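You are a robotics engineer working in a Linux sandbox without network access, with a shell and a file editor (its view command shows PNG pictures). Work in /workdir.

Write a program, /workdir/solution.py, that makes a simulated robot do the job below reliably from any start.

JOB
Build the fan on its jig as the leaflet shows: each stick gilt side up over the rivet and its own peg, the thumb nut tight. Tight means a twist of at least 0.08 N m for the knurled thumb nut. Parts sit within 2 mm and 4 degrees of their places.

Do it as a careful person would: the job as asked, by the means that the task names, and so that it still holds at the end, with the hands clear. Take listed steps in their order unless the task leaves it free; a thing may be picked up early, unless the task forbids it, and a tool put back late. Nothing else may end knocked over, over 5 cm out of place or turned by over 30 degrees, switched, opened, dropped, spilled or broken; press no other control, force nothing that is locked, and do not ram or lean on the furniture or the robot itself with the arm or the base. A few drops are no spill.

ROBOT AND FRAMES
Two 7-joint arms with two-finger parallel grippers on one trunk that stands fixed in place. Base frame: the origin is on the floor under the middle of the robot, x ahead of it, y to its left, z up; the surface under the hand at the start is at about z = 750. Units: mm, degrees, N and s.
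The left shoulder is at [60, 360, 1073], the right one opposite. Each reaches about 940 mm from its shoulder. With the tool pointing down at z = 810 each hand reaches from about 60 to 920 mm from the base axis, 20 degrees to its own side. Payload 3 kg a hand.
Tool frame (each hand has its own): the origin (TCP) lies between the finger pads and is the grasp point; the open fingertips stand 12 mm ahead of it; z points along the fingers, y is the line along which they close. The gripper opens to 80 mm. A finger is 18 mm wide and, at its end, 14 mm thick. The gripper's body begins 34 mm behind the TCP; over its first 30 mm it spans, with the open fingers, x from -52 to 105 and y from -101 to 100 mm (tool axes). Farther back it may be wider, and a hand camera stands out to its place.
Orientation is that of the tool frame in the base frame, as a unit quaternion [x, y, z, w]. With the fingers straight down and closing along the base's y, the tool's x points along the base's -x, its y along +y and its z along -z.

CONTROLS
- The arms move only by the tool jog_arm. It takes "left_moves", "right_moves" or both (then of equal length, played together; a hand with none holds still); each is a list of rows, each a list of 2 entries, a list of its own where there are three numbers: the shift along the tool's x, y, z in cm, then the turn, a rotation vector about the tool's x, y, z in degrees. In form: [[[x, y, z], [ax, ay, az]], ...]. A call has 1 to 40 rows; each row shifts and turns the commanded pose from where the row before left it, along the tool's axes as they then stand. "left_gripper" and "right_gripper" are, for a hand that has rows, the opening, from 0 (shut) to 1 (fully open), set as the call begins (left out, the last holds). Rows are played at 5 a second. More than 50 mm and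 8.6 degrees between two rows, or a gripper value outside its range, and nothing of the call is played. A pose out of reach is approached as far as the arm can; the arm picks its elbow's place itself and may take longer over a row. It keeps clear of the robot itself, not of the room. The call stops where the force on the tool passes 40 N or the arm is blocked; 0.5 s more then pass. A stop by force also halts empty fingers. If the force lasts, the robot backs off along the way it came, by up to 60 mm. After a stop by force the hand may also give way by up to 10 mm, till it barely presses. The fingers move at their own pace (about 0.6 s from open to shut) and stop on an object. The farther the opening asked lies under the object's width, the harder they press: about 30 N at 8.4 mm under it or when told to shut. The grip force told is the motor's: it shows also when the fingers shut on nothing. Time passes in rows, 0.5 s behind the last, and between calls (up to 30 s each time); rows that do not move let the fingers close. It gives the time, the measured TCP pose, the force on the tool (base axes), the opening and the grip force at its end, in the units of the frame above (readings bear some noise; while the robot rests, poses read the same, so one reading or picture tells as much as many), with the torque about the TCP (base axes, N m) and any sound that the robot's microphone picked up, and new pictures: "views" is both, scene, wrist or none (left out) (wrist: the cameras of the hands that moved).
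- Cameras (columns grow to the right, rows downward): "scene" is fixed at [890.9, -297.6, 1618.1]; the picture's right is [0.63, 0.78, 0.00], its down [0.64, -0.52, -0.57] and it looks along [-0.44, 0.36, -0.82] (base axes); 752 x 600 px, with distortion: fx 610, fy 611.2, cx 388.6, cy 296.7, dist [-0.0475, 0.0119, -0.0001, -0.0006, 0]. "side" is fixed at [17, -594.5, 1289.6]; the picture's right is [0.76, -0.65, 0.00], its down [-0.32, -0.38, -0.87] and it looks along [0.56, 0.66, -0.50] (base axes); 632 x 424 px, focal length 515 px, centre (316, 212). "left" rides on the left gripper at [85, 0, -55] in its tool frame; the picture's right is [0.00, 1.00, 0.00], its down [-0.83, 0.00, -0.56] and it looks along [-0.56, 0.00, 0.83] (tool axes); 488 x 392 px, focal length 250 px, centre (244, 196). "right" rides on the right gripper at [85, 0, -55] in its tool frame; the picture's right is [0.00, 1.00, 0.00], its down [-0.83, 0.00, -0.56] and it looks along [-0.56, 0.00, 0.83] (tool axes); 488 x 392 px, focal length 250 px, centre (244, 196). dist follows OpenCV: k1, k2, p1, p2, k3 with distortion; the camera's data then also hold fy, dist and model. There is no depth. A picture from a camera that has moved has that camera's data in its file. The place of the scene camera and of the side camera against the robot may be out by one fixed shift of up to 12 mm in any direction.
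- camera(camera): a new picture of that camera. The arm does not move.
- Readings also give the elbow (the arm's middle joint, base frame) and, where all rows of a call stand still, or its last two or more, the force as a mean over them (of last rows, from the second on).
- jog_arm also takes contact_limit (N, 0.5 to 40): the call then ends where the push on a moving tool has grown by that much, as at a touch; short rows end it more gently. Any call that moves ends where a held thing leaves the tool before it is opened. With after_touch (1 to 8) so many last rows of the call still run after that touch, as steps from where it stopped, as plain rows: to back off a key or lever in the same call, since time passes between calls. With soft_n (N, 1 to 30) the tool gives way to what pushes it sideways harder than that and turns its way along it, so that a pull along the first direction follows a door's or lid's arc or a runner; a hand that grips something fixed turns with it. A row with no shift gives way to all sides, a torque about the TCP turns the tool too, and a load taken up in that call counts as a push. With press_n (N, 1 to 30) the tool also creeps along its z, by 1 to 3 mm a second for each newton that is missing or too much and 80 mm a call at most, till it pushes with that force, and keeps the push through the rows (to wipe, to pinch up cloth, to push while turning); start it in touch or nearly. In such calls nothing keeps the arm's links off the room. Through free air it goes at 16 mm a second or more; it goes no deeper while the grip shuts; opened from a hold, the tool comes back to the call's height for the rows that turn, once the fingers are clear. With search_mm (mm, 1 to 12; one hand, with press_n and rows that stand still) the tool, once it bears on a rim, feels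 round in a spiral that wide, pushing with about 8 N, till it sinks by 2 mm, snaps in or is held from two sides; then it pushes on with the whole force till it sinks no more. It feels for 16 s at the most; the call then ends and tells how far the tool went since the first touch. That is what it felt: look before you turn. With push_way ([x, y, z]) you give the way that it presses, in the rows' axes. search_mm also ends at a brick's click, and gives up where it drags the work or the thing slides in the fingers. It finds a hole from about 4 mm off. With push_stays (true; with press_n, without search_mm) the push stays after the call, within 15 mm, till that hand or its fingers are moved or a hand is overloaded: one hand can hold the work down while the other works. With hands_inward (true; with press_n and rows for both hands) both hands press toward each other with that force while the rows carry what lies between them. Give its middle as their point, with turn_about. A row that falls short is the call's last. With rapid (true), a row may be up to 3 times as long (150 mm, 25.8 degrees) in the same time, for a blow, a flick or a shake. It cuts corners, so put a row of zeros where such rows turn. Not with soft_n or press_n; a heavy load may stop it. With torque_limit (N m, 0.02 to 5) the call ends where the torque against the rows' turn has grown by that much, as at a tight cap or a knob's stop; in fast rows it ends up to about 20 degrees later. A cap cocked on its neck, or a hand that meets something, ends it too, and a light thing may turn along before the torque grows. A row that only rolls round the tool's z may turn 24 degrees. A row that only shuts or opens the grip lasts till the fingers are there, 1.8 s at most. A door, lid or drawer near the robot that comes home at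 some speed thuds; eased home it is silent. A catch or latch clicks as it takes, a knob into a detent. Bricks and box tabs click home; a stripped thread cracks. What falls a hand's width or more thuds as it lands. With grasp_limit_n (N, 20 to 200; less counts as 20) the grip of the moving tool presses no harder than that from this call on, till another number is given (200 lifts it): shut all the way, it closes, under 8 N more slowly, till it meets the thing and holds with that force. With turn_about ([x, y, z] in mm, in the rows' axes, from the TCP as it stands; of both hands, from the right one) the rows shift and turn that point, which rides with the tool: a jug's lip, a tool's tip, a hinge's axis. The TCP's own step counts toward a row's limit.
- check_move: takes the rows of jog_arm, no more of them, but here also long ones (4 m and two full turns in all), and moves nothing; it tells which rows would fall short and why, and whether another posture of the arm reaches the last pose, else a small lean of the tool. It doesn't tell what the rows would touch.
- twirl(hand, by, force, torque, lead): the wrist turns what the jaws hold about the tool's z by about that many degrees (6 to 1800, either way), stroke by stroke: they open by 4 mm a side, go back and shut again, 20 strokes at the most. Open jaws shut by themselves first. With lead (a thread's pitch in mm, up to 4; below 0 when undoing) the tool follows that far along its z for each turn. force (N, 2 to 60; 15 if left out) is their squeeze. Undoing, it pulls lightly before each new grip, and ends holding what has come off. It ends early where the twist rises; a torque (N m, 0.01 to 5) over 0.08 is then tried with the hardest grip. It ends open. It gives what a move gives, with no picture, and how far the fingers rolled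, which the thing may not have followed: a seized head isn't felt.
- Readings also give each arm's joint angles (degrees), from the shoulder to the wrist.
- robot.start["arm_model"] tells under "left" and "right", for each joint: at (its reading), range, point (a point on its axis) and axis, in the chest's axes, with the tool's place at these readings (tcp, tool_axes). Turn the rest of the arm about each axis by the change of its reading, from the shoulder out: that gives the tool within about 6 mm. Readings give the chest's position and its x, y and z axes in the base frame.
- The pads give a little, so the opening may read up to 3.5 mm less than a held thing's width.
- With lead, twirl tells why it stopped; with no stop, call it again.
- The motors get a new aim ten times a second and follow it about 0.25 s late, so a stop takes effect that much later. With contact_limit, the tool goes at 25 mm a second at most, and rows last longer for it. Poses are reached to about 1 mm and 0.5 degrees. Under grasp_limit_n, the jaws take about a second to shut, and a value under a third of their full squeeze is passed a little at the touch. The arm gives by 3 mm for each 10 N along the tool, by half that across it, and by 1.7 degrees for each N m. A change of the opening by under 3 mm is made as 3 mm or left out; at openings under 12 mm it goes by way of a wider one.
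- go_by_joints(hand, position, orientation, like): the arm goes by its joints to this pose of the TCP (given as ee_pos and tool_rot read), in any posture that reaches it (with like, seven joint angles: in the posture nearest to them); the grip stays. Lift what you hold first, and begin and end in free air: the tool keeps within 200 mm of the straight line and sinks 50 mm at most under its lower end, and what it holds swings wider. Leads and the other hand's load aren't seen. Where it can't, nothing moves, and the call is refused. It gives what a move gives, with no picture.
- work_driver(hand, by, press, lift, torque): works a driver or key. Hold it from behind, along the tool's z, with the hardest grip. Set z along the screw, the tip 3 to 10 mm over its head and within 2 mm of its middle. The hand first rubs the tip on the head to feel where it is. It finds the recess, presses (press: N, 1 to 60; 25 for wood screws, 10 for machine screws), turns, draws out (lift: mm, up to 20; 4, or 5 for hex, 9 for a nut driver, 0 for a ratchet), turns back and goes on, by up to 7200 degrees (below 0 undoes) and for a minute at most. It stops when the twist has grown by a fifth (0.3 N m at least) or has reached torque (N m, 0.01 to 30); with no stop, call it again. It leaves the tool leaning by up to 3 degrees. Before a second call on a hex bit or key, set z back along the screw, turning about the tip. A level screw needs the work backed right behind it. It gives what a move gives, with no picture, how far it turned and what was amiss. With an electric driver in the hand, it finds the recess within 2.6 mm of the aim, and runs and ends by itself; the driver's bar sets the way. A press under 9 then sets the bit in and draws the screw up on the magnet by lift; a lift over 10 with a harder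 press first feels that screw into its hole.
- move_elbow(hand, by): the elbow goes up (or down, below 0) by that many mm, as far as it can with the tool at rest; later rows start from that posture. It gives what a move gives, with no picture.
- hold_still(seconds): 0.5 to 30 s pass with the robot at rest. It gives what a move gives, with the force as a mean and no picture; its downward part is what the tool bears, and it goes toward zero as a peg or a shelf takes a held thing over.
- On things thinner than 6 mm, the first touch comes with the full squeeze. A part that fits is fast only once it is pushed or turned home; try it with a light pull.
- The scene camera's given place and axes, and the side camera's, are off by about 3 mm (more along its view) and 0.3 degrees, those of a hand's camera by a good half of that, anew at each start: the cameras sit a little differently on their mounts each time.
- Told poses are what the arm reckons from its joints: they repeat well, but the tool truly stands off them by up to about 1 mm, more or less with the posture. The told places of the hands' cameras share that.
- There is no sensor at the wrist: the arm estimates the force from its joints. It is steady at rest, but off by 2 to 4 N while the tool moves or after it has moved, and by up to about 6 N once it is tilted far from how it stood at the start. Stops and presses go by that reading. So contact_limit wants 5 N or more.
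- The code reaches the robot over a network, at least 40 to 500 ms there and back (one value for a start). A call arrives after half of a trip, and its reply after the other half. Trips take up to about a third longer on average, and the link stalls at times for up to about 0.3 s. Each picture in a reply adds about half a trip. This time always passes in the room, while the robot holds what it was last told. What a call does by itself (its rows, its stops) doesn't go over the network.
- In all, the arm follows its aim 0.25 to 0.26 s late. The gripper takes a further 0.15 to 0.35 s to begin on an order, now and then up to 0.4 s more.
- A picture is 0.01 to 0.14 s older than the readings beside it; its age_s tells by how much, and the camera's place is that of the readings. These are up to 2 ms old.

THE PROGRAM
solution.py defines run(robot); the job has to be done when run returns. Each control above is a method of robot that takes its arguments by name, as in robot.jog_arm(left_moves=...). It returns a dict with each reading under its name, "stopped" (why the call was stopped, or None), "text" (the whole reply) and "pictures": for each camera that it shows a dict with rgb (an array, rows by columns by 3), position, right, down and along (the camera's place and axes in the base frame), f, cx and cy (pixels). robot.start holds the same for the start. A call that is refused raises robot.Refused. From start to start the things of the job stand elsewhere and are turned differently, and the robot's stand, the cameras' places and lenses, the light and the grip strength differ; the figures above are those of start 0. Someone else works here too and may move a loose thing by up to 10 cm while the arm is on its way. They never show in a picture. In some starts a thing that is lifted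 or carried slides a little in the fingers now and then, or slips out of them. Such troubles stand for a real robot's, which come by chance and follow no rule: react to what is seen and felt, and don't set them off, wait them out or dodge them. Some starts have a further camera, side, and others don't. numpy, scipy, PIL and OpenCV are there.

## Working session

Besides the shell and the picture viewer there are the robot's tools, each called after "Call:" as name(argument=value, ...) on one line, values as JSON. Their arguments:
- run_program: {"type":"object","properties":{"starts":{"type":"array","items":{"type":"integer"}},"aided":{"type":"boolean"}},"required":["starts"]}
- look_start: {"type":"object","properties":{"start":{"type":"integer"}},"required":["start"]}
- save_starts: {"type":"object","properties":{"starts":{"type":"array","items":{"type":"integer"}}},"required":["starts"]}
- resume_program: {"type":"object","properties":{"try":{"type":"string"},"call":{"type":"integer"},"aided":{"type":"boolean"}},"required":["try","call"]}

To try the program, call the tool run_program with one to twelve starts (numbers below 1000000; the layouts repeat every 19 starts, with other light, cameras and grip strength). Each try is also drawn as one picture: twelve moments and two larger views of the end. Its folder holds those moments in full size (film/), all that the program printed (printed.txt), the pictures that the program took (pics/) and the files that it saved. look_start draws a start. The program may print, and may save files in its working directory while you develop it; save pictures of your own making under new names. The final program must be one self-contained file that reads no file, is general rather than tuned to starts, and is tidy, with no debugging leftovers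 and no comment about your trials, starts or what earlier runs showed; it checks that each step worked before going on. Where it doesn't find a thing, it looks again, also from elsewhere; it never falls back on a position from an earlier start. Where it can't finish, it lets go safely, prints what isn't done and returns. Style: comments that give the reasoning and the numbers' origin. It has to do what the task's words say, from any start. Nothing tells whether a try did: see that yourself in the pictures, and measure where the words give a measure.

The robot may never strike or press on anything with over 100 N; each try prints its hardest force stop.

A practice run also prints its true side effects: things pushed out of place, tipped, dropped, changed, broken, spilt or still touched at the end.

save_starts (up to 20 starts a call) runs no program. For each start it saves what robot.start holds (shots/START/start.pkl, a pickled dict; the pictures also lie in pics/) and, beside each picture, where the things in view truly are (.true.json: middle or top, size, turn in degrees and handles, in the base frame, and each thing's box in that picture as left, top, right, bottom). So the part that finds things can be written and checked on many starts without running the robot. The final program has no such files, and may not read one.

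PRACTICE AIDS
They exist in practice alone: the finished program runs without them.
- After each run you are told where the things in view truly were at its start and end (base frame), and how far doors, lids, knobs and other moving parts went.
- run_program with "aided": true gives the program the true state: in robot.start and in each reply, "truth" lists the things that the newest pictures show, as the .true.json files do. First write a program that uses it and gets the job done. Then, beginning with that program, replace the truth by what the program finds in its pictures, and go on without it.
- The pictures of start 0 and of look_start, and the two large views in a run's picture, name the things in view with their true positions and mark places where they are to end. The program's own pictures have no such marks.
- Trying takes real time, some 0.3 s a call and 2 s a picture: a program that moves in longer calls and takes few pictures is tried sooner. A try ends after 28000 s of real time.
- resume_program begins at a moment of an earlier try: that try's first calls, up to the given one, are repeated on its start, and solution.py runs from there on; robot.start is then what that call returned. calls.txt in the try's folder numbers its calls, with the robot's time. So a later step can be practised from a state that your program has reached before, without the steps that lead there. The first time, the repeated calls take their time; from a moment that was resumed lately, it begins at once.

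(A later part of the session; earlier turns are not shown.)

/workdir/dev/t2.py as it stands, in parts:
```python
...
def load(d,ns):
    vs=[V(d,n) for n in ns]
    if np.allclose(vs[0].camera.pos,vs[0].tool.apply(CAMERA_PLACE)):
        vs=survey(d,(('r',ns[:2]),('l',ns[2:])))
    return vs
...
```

```bash
cd /workdir; python3 - <<'EOF'
import glob,pickle
for d in sorted(glob.glob('runs/0[2-4]*')):
    try: t=open(d+'/printed.txt').read()
    except: continue
    if 'fan is built' not in t: continue
    fs=sorted(glob.glob(d+'/v*.pkl'))[-6:]
    out=[]
    for f in fs:
        tr=pickle.load(open(f,'rb'))['truth']
        if not tr: continue
        out.append({x['name'][-5:]:x['yaw'] for x in tr if 'rivet' in x['name'] or 'nut' in x['name'] or 'jig' in x['name']})
    print(d,[tuple(o.get(k) for k in ('n jig','rivet','b nut')) for o in out])
tr=pickle.load(open(sorted(glob.glob('runs/037_start73/v*.pkl'))[-1],'rb'))['truth']
for x in tr:
    if 'rivet' in x['name'] or 'nut' in x['name'] or 'jig' in x['name']: print(x)
EOF
tail -32 runs/044_start80/log.txt | cut -c1-330; tail -16 runs/044_start80/calls.txt | tr '\n' ';'
```

```text
runs/033_start44 [(9.0, 99.0, 53.0), (9.0, 99.0, 54.0), (9.0, 95.0, 58.0), (9.0, 95.0, 62.0), (9.0, 94.0, 65.0), (8.0, 94.0, 49.0)]
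runs/033_start50 [(-17.0, -107.0, 159.0), (-17.0, -107.0, 150.0), (-17.0, -110.0, 152.0), (-17.0, -111.0, 153.0), (-17.0, -110.0, 158.0), (-17.0, -111.0, 146.0)]
runs/037_start64 [(-90.0, -180.0, 72.0), (-90.0, -180.0, 83.0), (-90.0, 176.0, 83.0), (-90.0, 176.0, 83.0), (-90.0, 176.0, 86.0), (-90.0, 176.0, 79.0)]
runs/037_start73 [(0.0, -180.0, -23.0), (0.0, -180.0, -43.0), (0.0, 175.0, -36.0), (0.0, 176.0, -30.0), (0.0, 175.0, -27.0), (0.0, 176.0, -47.0)]
runs/040_start49 [(-90.0, 90.0, -152.0), (-90.0, 86.0, -150.0), (-90.0, 86.0, -149.0), (-90.0, 86.0, -145.0), (-90.0, 87.0, -156.0), (-90.0, 86.0, -157.0)]
runs/044_start78 []
runs/044_start80 []
runs/044_start84 []
{'name': 'fan jig', 'centre': [461.0, -12.0, 780.0], 'size': [330.0, 210.0, 42.0], 'yaw': 0.0, 'tilt': 0, 'foot_top_z': [759.0, 801.0]}
{'name': 'fan rivet', 'centre': [460.0, -92.0, 789.0], 'size': [14.0, 14.0, 32.0], 'yaw': 176.0, 'tilt': 0, 'foot_top_z': [773.0, 805.0]}
{'name': 'knurled thumb nut', 'centre': [460.0, -92.0, 805.0], 'size': [21.0, 21.0, 14.0], 'yaw': -47.0, 'tilt': 0, 'foot_top_z': [797.0, 812.0]}
  twirl 720.0 None
    r t=636.7 [413.2  99.5 813.4] h -80.5 sw [-0.47  0.2 ] w 35.5 gf 0.0 f [ 0.9 -0.5 -1. ] q [ 74  31 -21 120  21  33 118] 
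    r t=638.3 [412.7 100.  853. ] h -80.5 sw [-0.47  0.2 ] w 35.5 gf 0.0 f [-0.4  1.6 -0.8] q [ 80  27 -27 120  21  37 119] 
    r t=639.2 [412.7  99.9 852.9] h -80.5 sw [-0.47  0.2 ] w 35.5 gf 0.1 f [-0.5  1.6 -0.8] q [ 80  27 -27 120  21  37 119] 
  look v062
  jig (412.83,100.60,759.73) yaw 0.18 tilt 0.19 0.84
NUT (-0.21,0.11,0.92) yaw 0.00 tilt 0.40 1.0 0.89
    r t=646.0 [413.1  99.7 825. ] h 100.0 sw [0. 0.] w 35.5 gf 0.1 f [ 0.8 -0.7 -0.5] q [ 45  28   7 120  -6  32 -43] 
    r t=647.2 [413.1 101.1 824. ] h 100.0 sw [0.09 0.07] w 35.5 gf 0.0 f [ 0.7 -0.6 -0.3] q [ 45  28   7 120  -6  32 -43] 
    r t=649.2 [412.6 100.9 811.7] h 100.0 sw [0. 0.] w 35.5 gf 0.1 f [ 0.6  0.  -0.2] q [ 45  30   7 120  -7  31 -43] 
    r t=688.8 [412.7 100.4 810.9] h -79.9 sw [0.31 0.7 ] w 31.5 gf 0.1 f [-0.4 -1.1 -0.9] q [ 73  31 -20 120  20  31 118] 
  twirl 720.0 None
    r t=691.0 [412.7 100.4 810.9] h -79.9 sw [0.31 0.7 ] w 35.5 gf 0.1 f [-0.5 -1.1 -0.9] q [ 73  31 -20 120  20  31 118] 
    r t=692.6 [412.2 100.6 850.7] h -79.9 sw [0.31 0.7 ] w 35.5 gf 0.1 f [-0.4 -0.2  0.2] q [ 79  27 -26 121  20  36 118] 
    r t=693.5 [412.2 100.6 850.7] h -79.9 sw [0.31 0.7 ] w 35.5 gf 0.0 f [-0.4 -0.2  0.2] q [ 79  27 -26 121  20  36 118] 
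  look v063
  jig (412.80,100.41,759.80) yaw 0.31 tilt 0.24 0.91
NUT (-0.14,0.21,-0.92) yaw 0.00 tilt 0.50 0.97 0.89
    r t=700.3 [411.8 100.1 825. ] h 100.0 sw [-0.07  0.09] w 35.5 gf 0.1 f [ 0.2  0.5 -0.7] q [ 44  28   8 121  -7  32 -42] 
    r t=701.5 [413.3 100.5 824. ] h 99.8 sw [-0.07  0.09] w 35.5 gf 0.0 f [ 0.2  0.5 -0.7] q [ 44  28   8 120  -7  32 -42] 
    r t=703.5 [413.3 100.  812.4] h 99.8 sw [-0.07  0.09] w 35.5 gf 0.0 f [ 0.4 -0.1  0.6] q [ 44  30   8 120  -8  31 -42] 
    r t=732.1 [412.5 100.3 812.8] h 27.1 sw [-0.14 -0.08] w 30.9 gf 0.0 f [ 0.4 -0.1 -0.5] q [ 53  29   0 120   0  30  26] it turns too hard, or the strokes slip, at about 0.23 N m
  twirl 220.0 it turns too hard, or the strokes slip, at about 0.23 N m
    r t=734.3 [412.5 100.3 812.8] h 27.1 sw [-0.14 -0.08] w 36.0 gf 0.1 f [ 0.4  0.  -0.5] q [ 53  29   0 120   0  30  26] 
    r t=735.9 [412.3 100.4 853. ] h 27.1 sw [-0.14 -0.08] w 36.0 gf 0.0 f [ 0.4 -0.1  0.3] q [ 53  24   0 121   0  35  26] 
    r t=736.9 [412.3 100.4 852.9] h 27.1 sw [-0.14 -0.08] w 36.0 gf 0.0 f [ 0.4 -0.1  0.2] q [ 53  24   0 121   0  35  26] 
  look v064
  jig (412.63,99.78,759.42) yaw 0.23 tilt 0.19 0.92
NUT (-0.38,0.73,-5.19) yaw 0.00 tilt 0.35 0.67 0.82
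    r t=737.9 [412.3 100.5 852.9] h 27.1 sw [-0.14 -0.08] w 36.0 gf 0.0 f [0.4 0.  0.2] q [ 53  24   0 121   0  35  26] 
    r t=742.1 [ 539.8 -320.6 1049.7] h 0.1 sw [0.23 0.11] w 36.0 gf 0.1 f [ 1.2 -0.7 -0.6] q [ 27 -11 -21 133  -4  57   8] 
    l t=742.9 [ 542.1  520.6 1049.2] h -0.1 sw [-0.11  0.34] w 25.7 gf 0.0 f [ 0.8 -0.9 -1. ] q [-17  -5  -1 128   0  58 -18] 
356 688.8 s twirl;357 691.0 s jog_arm;358 692.6 s jog_arm;359 693.5 s jog_arm;360 693.8 s check_move;361 693.9 s check_move;362 700.3 s jog_arm;363 701.5 s jog_arm;364 703.5 s jog_arm;365 732.1 s twirl;366 734.3 s jog_arm;367 735.9 s jog_arm;368 736.9 s jog_arm;369 737.9 s jog_arm;370 742.1 s jog_arm;371 742.9 s jog_arm;
```

View /workdir/start0/pics/000_scene.png

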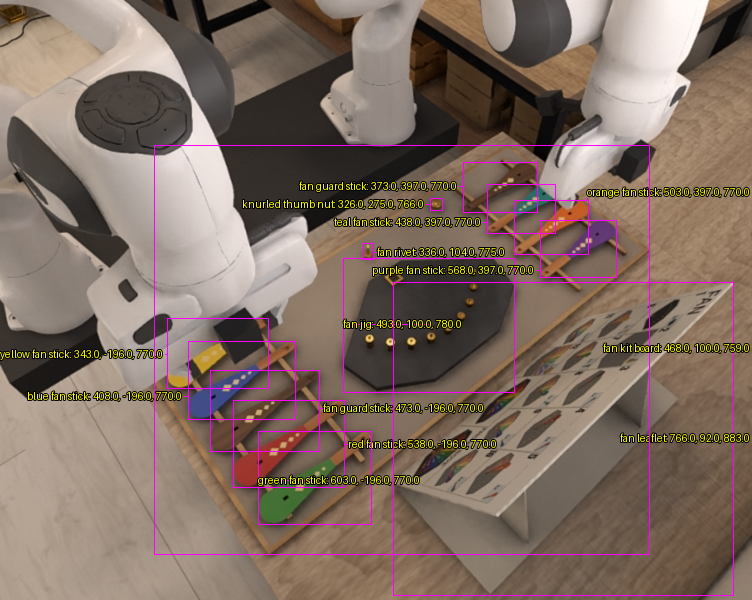

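```bash
cd /workdir; ls; ls dev; wc -l src/*.py; cp -r src src_v46; cat dev/build.sh; cat dev/wrap.py; cat dev/xres.py
```

```text
__pycache__
dev
pics
runs
shots
solution.py
src
src_v31
src_v35
src_v37
src_v40
src_v43
src_v44
start0
build.sh
cal.py
draw.py
e1.py
e2.py
e3.py
e4.py
e5.py
e6.py
ed.py
jigfit.py
lg.sh
lib0.py
mont.py
num.py
s1.py
s2.py
t1.py
t2.py
t3.py
t4.py
t5.py
t6.py
util.py
wrap.py
x1.py
x2.py
x3.py
x4.py
x5.py
x6.py
x7.py
x8.py
x9.py
xc.py
xdrop.py
xdrop2.py
xflat.py
xflip.py
xnut.py
xres.py
    22 src/00_head.py
    88 src/10_geometry.py
   265 src/20_view.py
   147 src/30_parts.py
   293 src/35_search.py
   186 src/40_hand.py
   144 src/45_room.py
   890 src/50_job.py
  2035 total
#!/bin/bash
# usage: build.sh [extra files]  -> solution.py with the development wrapper
cd /workdir && cat src/*.py dev/wrap.py "$@" > solution.py && python3 -m py_compile solution.py


# ---- development wrapper ----
import pickle as _pickle
np.set_printoptions(suppress=True,linewidth=200,precision=2)
def log(*a):
    if not a: return
    with open('log.txt','a') as f: print(*a,file=f)
def P(p): return "None" if p is None else f"({p.pos[0]:.2f},{p.pos[1]:.2f},{p.pos[2]:.2f}) yaw {p.yaw:.2f} tilt {p.tilt:.2f}"
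_n=[0]; TRUTH={}
_note=Hand.note
def _note2(self,reply):
    _note(self,reply)
    h,s=heading_and_swing(self.pose.rot)
    log(f"    {self.side[0]} t={reply.get('time_s')} {self.pose.pos} h {h:.1f} sw {s[:2]} w {self.opening} gf {reply.get(self.side+'_gripper_force')} f {self.force} q {np.round(self.joints).astype(int)}", self.stopped or '', *[l for l in reply.get('text','').split('\n') if 'sound' in l.lower() or 'heard' in l.lower()])
    if reply.get('truth'): TRUTH['now']=reply['truth']
Hand.note=_note2
_look=Hand.look
def _look2(self,*a,**k):
    v=_look(self,*a,**k); _n[0]+=1; v.n=_n[0]
    pic=dict(self.reply['pictures'][self.side]); rgb=pic.pop('rgb')
    cv2.imwrite(f'v{_n[0]:03d}.png',np.asarray(rgb)[...,::-1])
    _pickle.dump(dict(pic=pic,p=self.pose.pos,m=self.mount,w=self.opening,side=self.side,truth=self.reply.get('truth')),open(f'v{_n[0]:03d}.pkl','wb'))
    log(f'  look v{_n[0]:03d}')
    return v
Hand.look=_look2
def things(t):
    if isinstance(t,dict):
        if 'things' in t: return t['things']
        return [x for v in t.values() for x in things(v)]
    return t
def true(name,t=None):
    return [x for x in things(t or TRUTH['now']) if name in x['name']]
def tlog(*names):
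    if not TRUTH: return
    for n in names:
        for x in true(n): log('  TRUE',x['name'],x['centre'],x['yaw'],x['tilt'],x['foot_top_z'])

# resume hook: state at the resumed moment
RES_COUNT=6; RES_STOP=7
_init=Builder.__init__
def _init2(self,robot):
    _init(self,robot); self.count=RES_COUNT
Builder.__init__=_init2
class _Stop(BaseException): pass
_lay=Builder.lay_stick
def _lay2(self):
    _lay(self)
    if self.count>=RES_STOP: raise _Stop()
Builder.lay_stick=_lay2
def run(robot):
    try: Builder(robot).build()
    except _Stop: print('stopped by dev')
MOST_FAILURES=5
```

```bash
cd /workdir; cat src/00_head.py src/10_geometry.py src/20_view.py
```

```text
"""Builds the fan on its jig: the rivet, the nine sticks in the leaflet's order, then the thumb nut.

All seeing is done with the hand cameras, as the fixed ones are too coarse for a 6 mm hole. A survey
from above finds the board, the jig and the loose parts. Each part is then looked at from close by
before it is taken, in the fingers together with the place that it goes to, and after it is let go.
Whenever a check fails, the hands are emptied, the survey is made again, and the work goes on.

Lengths are in mm and angles in degrees.
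"""

import collections
import contextlib
import copy
import itertools
import math
import re

import cv2
import numpy as np
from scipy.optimize import least_squares
from scipy.spatial.transform import Rotation

# ----------------------------------------------------------------------------------------------
# Poses
# ----------------------------------------------------------------------------------------------

UP = np.array([0.0, 0.0, 1.0])
DOWN = np.diag([-1.0, 1.0, -1.0])  # fingers down, the hand's camera looking towards +x


def turn(x=0.0, y=0.0, z=0.0):
    """Rotation matrix of a rotation vector in degrees."""
    return Rotation.from_rotvec([x, y, z], degrees=True).as_matrix()


def rotation_vector(rot):
    return Rotation.from_matrix(rot).as_rotvec(degrees=True)


def wrap(angle, period=360.0):
    return (angle + period / 2) % period - period / 2


def unit(vector):
    return vector / np.maximum(np.linalg.norm(vector, axis=-1, keepdims=True), 1e-9)


def bearing(vector):
    return math.degrees(math.atan2(vector[1], vector[0]))


def angle_between(a, b):
    return math.degrees(math.acos(np.clip(unit(a) @ unit(b), -1, 1)))


class Pose:
    """Place and orientation of one frame in another."""

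    def __init__(self, pos=(0, 0, 0), rot=None):
        self.pos = np.array(pos, float)
        self.rot = np.eye(3) if rot is None else np.array(rot, float)

    def __matmul__(self, inner):
        return Pose(self.apply(inner.pos), self.rot @ inner.rot)

    def apply(self, points):
        return np.asarray(points, float) @ self.rot.T + self.pos

    def inverse(self):
        return Pose(-self.pos @ self.rot, self.rot.T)

    def shifted(self, by):
        return Pose(self.pos + by, self.rot)

    def raised(self, by):
        return self.shifted(by * UP)

    def gap(self, other):
        """Distance (mm) and angle (degrees) to another pose."""
        return (np.linalg.norm(self.pos - other.pos),
                np.linalg.norm(rotation_vector(self.rot.T @ other.rot)))

    def near(self, others, mm, degrees):
        return any(np.linalg.norm(self.pos - other.pos) < mm and self.gap(other)[1] < degrees for other in others)

    @property
    def yaw(self):
        return bearing(self.rot[:, 0])

    @property
    def tilt(self):
        return angle_between(self.rot[:, 2], UP)


def level(pos, yaw=0.0):
    return Pose(pos, turn(z=yaw))


def facing(heading, lean=0.0):
    """Tool orientation whose camera looks along `heading`; a lean above 0 lowers the camera."""
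    return turn(z=heading) @ turn(y=-lean) @ DOWN


def heading_and_swing(rot):
    """Splits a tool orientation into its heading and the tilt (a rotation vector) that is left."""
    quat = Rotation.from_matrix(rot @ DOWN).as_quat()
    heading = wrap(2 * math.degrees(math.atan2(quat[2], quat[3])))
    return heading, rotation_vector(turn(z=-heading) @ rot @ DOWN)


# ----------------------------------------------------------------------------------------------
# Pictures of the hand cameras, and fitting a known outline to the edges in them
# ----------------------------------------------------------------------------------------------

CAMERA_PLACE = np.array([85.0, 0.0, -55.0])  # nominal, tool frame
CAMERA_LEAN = 34.24                          # its view against the fingers, degrees
CAMERA_AXES = turn(y=-CAMERA_LEAN) @ turn(z=90)


class View:
    """A picture with the camera's place, which is reckoned from the tool's place and the mount."""

    def __init__(self, picture, tool_pos, mount, opening):
        self.rgb = np.asarray(picture["rgb"], np.float32)
        self.focal = picture["f"]
        self.centre = np.array([picture["cx"], picture["cy"]], float)
        axes = np.column_stack([picture["right"], picture["down"], picture["along"]])
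        axes = Rotation.from_matrix(axes).as_matrix()
        # The camera's axes come with one more digit than the tool's quaternion.
        self.tool = Pose(tool_pos, axes @ CAMERA_AXES.T)
        self.camera = Pose(self.tool.apply(mount), axes)
        self.opening = opening
        self.free = self._free_pixels()
        # Log ratios of red and of blue to green. Most of any picture is grey, so taking off the
        # median takes off the camera's colour cast.
        light = np.log(cv2.GaussianBlur(self.rgb, (0, 0), 0.8) + 8)
        tint = light[..., ::2] - light[..., 1:2]
        self.tint = tint - np.median(tint[self.free > 0], axis=0)

    def _free_pixels(self):
        """Mask of what the fingers leave to be seen: each is a pad and a slanting shank."""
        free = np.zeros(self.rgb.shape[:2], np.uint8)
        free[3:-3, 3:-3] = 1
        for side in (1, -1):
            for ends in (((10, -2, 14), (-7, -2, 14)), ((-5, 7, 15), (-34, 12, 34))):
                corners = [(x, side * (self.opening / 2 + y), z)
                           for z, *across in ends for y in across for x in (-9, 10)]
                hull = cv2.convexHull(np.rint(self.project(self.tool.apply(corners))).astype(np.int32))
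                cv2.fillConvexPoly(free, hull, 0)
        return free

    def project(self, points):
        local = (np.asarray(points, float) - self.camera.pos) @ self.camera.rot
        return self.centre + self.focal * local[..., :2] / np.maximum(local[..., 2:], 1.0)

    def on_plane(self, pixel, z):
        """The point at height z that is seen at this pixel."""
        ray = self.camera.rot @ np.append((np.asarray(pixel) - self.centre) / self.focal, 1.0)
        return self.camera.pos + ray * (z - self.camera.pos[2]) / ray[2]

    def shows(self, pixels):
        return sample(self.free, pixels, cv2.INTER_NEAREST) > 0


def sample(image, pixels, interpolation=cv2.INTER_LINEAR):
    """Values of an image at an array of (column, row) places; zero outside."""
    pixels = np.asarray(pixels, np.float32)
    if not pixels.size:
        return np.zeros(pixels.shape[:-1] + image.shape[2:])
    values = cv2.remap(image, pixels.reshape(-1, *pixels.shape[-2:]), None, interpolation)
    return values.reshape(pixels.shape[:-1] + image.shape[2:])


# An outline is an array with one row for each edge point: its place, the direction of the edge,
# the direction in which the background lies, and how the picture's red changes that way
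# (+1 rises, -1 falls, 0: any change of colour will do).

def edge_points(places, along, outward, change):
    places = np.asarray(places, float)
    return np.column_stack([places, np.broadcast_to(along, places.shape),
                            np.broadcast_to(outward, places.shape), np.full(len(places), change)])


def line_edge(a, b, step, change=0, trim=1.0, outward=None):
    """Straight edge; unless told otherwise the background is on its right, seen from above."""
    a, b = np.asarray(a, float), np.asarray(b, float)
    length, along = np.linalg.norm(b - a), unit(b - a)
    count = max(1, round((length - 2 * trim) / step))
    offsets = trim + (np.arange(count) + 0.5) / count * (length - 2 * trim)
    outward = np.cross(along, UP) if outward is None else outward
    return edge_points(a + offsets[:, None] * along, along, outward, change)


def polygon_edge(corners, z, step, change=0, trim=1.0):
    return np.vstack([line_edge((*a, z), (*b, z), step, change, trim)
                      for a, b in zip(corners, np.roll(corners, -1, axis=0))])


def arc_edge(centre, radius, count, change=0, start=0.0, end=360.0):
    """Level arc; a radius below 0 makes it the rim of a hole."""
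    angles = np.radians(start + (np.arange(count) + 0.5) / count * (end - start))
    radial = np.column_stack([np.cos(angles), np.sin(angles), np.zeros(count)])
    return edge_points(np.asarray(centre) + abs(radius) * radial, np.cross(UP, radial),
                       np.sign(radius) * radial, change)


def square(half):
    return np.array([(-half, -half), (half, -half), (half, half), (-half, half)])


def placed(edges, pose):
    return np.column_stack([pose.apply(edges[:, :3]), edges[:, 3:6] @ pose.rot.T,
                            edges[:, 6:9] @ pose.rot.T, edges[:, 9]])


def faces_eye(edges, eye):
    return np.sum((eye - edges[:, :3]) * edges[:, 6:9], axis=1) > 0


def slab_silhouette(edges, eye, thickness):
    """Where a slab's side is in view, its lower edge is what stands out against the background."""
    edges = edges.copy()
    edges[faces_eye(edges, eye), 2] -= thickness
    return edges


def lathe(profile, sides=24):
    """Corners of a turned body with this (radius, height) profile."""
    angles = np.radians(np.arange(sides) * 360 / sides)
    return np.array([(r * math.cos(a), r * math.sin(a), z) for r, z in profile for a in angles])


def silhouette(bodies, eye, step=1.0, creases=()):
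    """Outline of convex bodies (arrays of corners) that are joined into one thing.

    `creases` are further edges of the first body, kept where no other body stands before them.
    """
    sight = unit(np.vstack(bodies).mean(axis=0) - eye)
    across = unit(np.cross(sight, np.eye(3)[np.argmin(np.abs(sight))]))
    axes = np.column_stack([across, np.cross(sight, across), sight])

    def flat(points):
        local = (points - eye) @ axes
        return (100 * local[:, :2] / local[:, 2:]).astype(np.float32)

    rings = [body[cv2.convexHull(flat(body), returnPoints=False)[:, 0]] for body in bodies]
    parts = []
    for ring in rings:
        legs = np.roll(ring, -1, axis=0) - ring
        lengths = np.linalg.norm(np.cross(legs, sight), axis=1)  # as they are seen
        starts = np.cumsum(lengths) - lengths
        run = np.arange(step / 2, lengths.sum(), step)
        leg = np.searchsorted(starts, run) - 1
        along = unit(legs[leg])
        places = ring[leg] + legs[leg] * ((run - starts[leg]) / lengths[leg])[:, None]
        edges = edge_points(places, along, unit(np.cross(along, places - eye)), 0)
        if ring is rings[0]:
            edges = np.vstack([edges, *creases])
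        for other in rings:
            if other is not ring:
                hull = flat(other)
                edges = edges[[cv2.pointPolygonTest(hull, tuple(map(float, point)), True) < -0.3
                               for point in flat(edges[:, :3])]]
        parts.append(edges)
    return np.vstack(parts)


def in_picture(edges, pose, view):
    """Pixels of the edge points and the unit normals there, pointing to the background."""
    pixels = view.project(pose.apply(edges[:, :3]))
    along, outward = (view.project(pose.apply(edges[:, :3] + 0.05 * edges[:, k:k + 3])) - pixels
                      for k in (3, 6))
    normals = unit(along)[:, ::-1] * [1, -1]
    return pixels, normals * np.where(np.sum(normals * outward, axis=1) < 0, -1, 1)[:, None]


def find_edges(image, pixels, normals, change, reach):
    """Looks along each normal for the clearest step near by.

    Gives its offset in pixels (NaN for none) and its contrast, above 0 where the outside is brighter.
    """
    offsets = np.arange(-reach - 1.5, reach + 1.6, 0.5)
    line = pixels[:, None] + offsets[None, :, None] * normals[:, None]
    sideways = (normals[:, ::-1] * [1, -1])[:, None]
    profile = sum(sample(image, line + k * sideways, cv2.INTER_CUBIC) for k in (-1, 0, 1)) / 3
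    slope = (profile[:, 4:] + profile[:, 3:-1] - profile[:, 1:-3] - profile[:, :-4]) / 3
    offsets = offsets[2:-2]
    strength = np.where(change[:, None] == 0, np.linalg.norm(slope, axis=2),
                        change[:, None] * slope[..., 0])
    before, here, after = strength[:, :-2], strength[:, 1:-1], strength[:, 2:]
    peaks = (here >= before) & (here > after) & (here > 3.0)  # the grain gives slopes of up to 2
    # The root keeps a bright edge next door from outbidding a faint one in the right place.
    merit = peaks * np.sqrt(np.abs(here)) * np.exp(-0.5 * (offsets[1:-1] / reach) ** 2)
    rows, best = np.arange(len(pixels)), np.argmax(merit, axis=1)
    a, b, c = before[rows, best], here[rows, best], after[rows, best]
    fine = offsets[1:-1][best] + 0.25 * (a - c) / np.minimum(a - 2 * b + c, -1e-6)
    inside, outside = (profile[rows, best + k].mean(axis=1) + 10 for k in (0, 6))
    return np.where(peaks[rows, best], fine, np.nan), (outside - inside) / (outside + inside)


def fit_outline(outline, guess, views, spread, reaches=(8, 5, 3, 2, 1.5), start=None):
    """Moves a thing's pose till its outline lies on the edges in the views.

    `outline(eye)` gives the edges seen from a place in the thing's frame. `spread` says how far the
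    guess may be off along and about each of the thing's axes (mm, degrees), so that whatever the
    pictures leave open stays as guessed. Returns the pose and the share of its edge points that
    have an edge within a pixel.
    """
    def posed(x):
        return guess @ Pose(x[:3], turn(*x[3:6]))

    def misses(x):
        # x[6] is the swelling of bright shapes that blur brings, in pixels.
        pose = posed(x)
        return np.concatenate([np.sum((view.project(pose.apply(edges[:, :3])) - found) * normals, axis=1)
                               - x[6] * contrast for view, edges, found, normals, contrast in matches])

    def cost(x):
        scaled = misses(x) / scale
        return np.append(np.sign(scaled) * np.sqrt(np.log1p(scaled ** 2)), x / np.append(spread, 0.5))

    x = np.zeros(7)
    if start is not None:
        offset = guess.inverse() @ start
        x[:6] = np.append(offset.pos, rotation_vector(offset.rot))
    for reach in reaches:
        pose, matches, expected = posed(x), [], 0
        for view in views:
            edges = outline(pose.inverse().apply(view.camera.pos))
            pixels, normals = in_picture(edges, pose, view)
            shown = view.shows(pixels + 2 * normals) & view.shows(pixels - 2 * normals)
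            offsets, contrast = find_edges(view.rgb, pixels, normals, edges[:, 9], reach)
            good = shown & np.isfinite(offsets)
            found = pixels + offsets[:, None] * normals
            matches.append((view, edges[good], found[good], normals[good], contrast[good]))
            expected += shown.sum()
        if sum(len(match[1]) for match in matches) < 12:
            return pose, 0.0
        scale = max(0.5, reach / 3)
        x = least_squares(cost, x, x_scale=np.append(np.minimum(spread, 1.0), 0.2), max_nfev=12).x
    return posed(x), np.sum(np.abs(misses(x)) < 1.0) / expected


def pad_outline(opening):
    """Edges of the two black pads in the tool frame: their ends, and where they meet the finger.

    Measured in pictures from cameras that had been calibrated against the jig.
    """
    parts = []
    for side in (1, -1):
        def at(x, y, z):
            return x, side * (opening / 2 + y), z
        parts.append(line_edge(at(9, 9.2, 8), at(9, 9.3, -4), 0.7, 1, 0, (0, side, 0)))
        parts.append(line_edge(at(9, 7.5, 9.2), at(9, 0, 9.05), 0.7, 1, 0, (0, 0, 1)))
        parts.append(line_edge(at(7, 8.15, -5.7), at(-6, 8.15, -5.7), 1.5, 1, 0, (0, side, 0)))
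    return np.vstack(parts)


def camera_mount(views):
    """Where the camera sits on the tool, from where it sees the pads; None if they don't show.

    The mount is some 2 mm off its nominal place, more than the sticks' holes allow.
    """
    best, best_share = None, 0.5
    for view in views:
        bare = copy.copy(view)
        bare.free = np.ones_like(view.free)
        edges = pad_outline(view.opening)
        pads, share = fit_outline(lambda eye: edges, view.tool, [bare], (2, 2, 2, 0.02, 0.02, 0.15),
                                  (12, 8, 5, 3, 2, 1.5))
        if share > best_share:
            best, best_share = view.tool.inverse().apply(view.camera.pos - pads.pos + view.tool.pos), share
    return best
```

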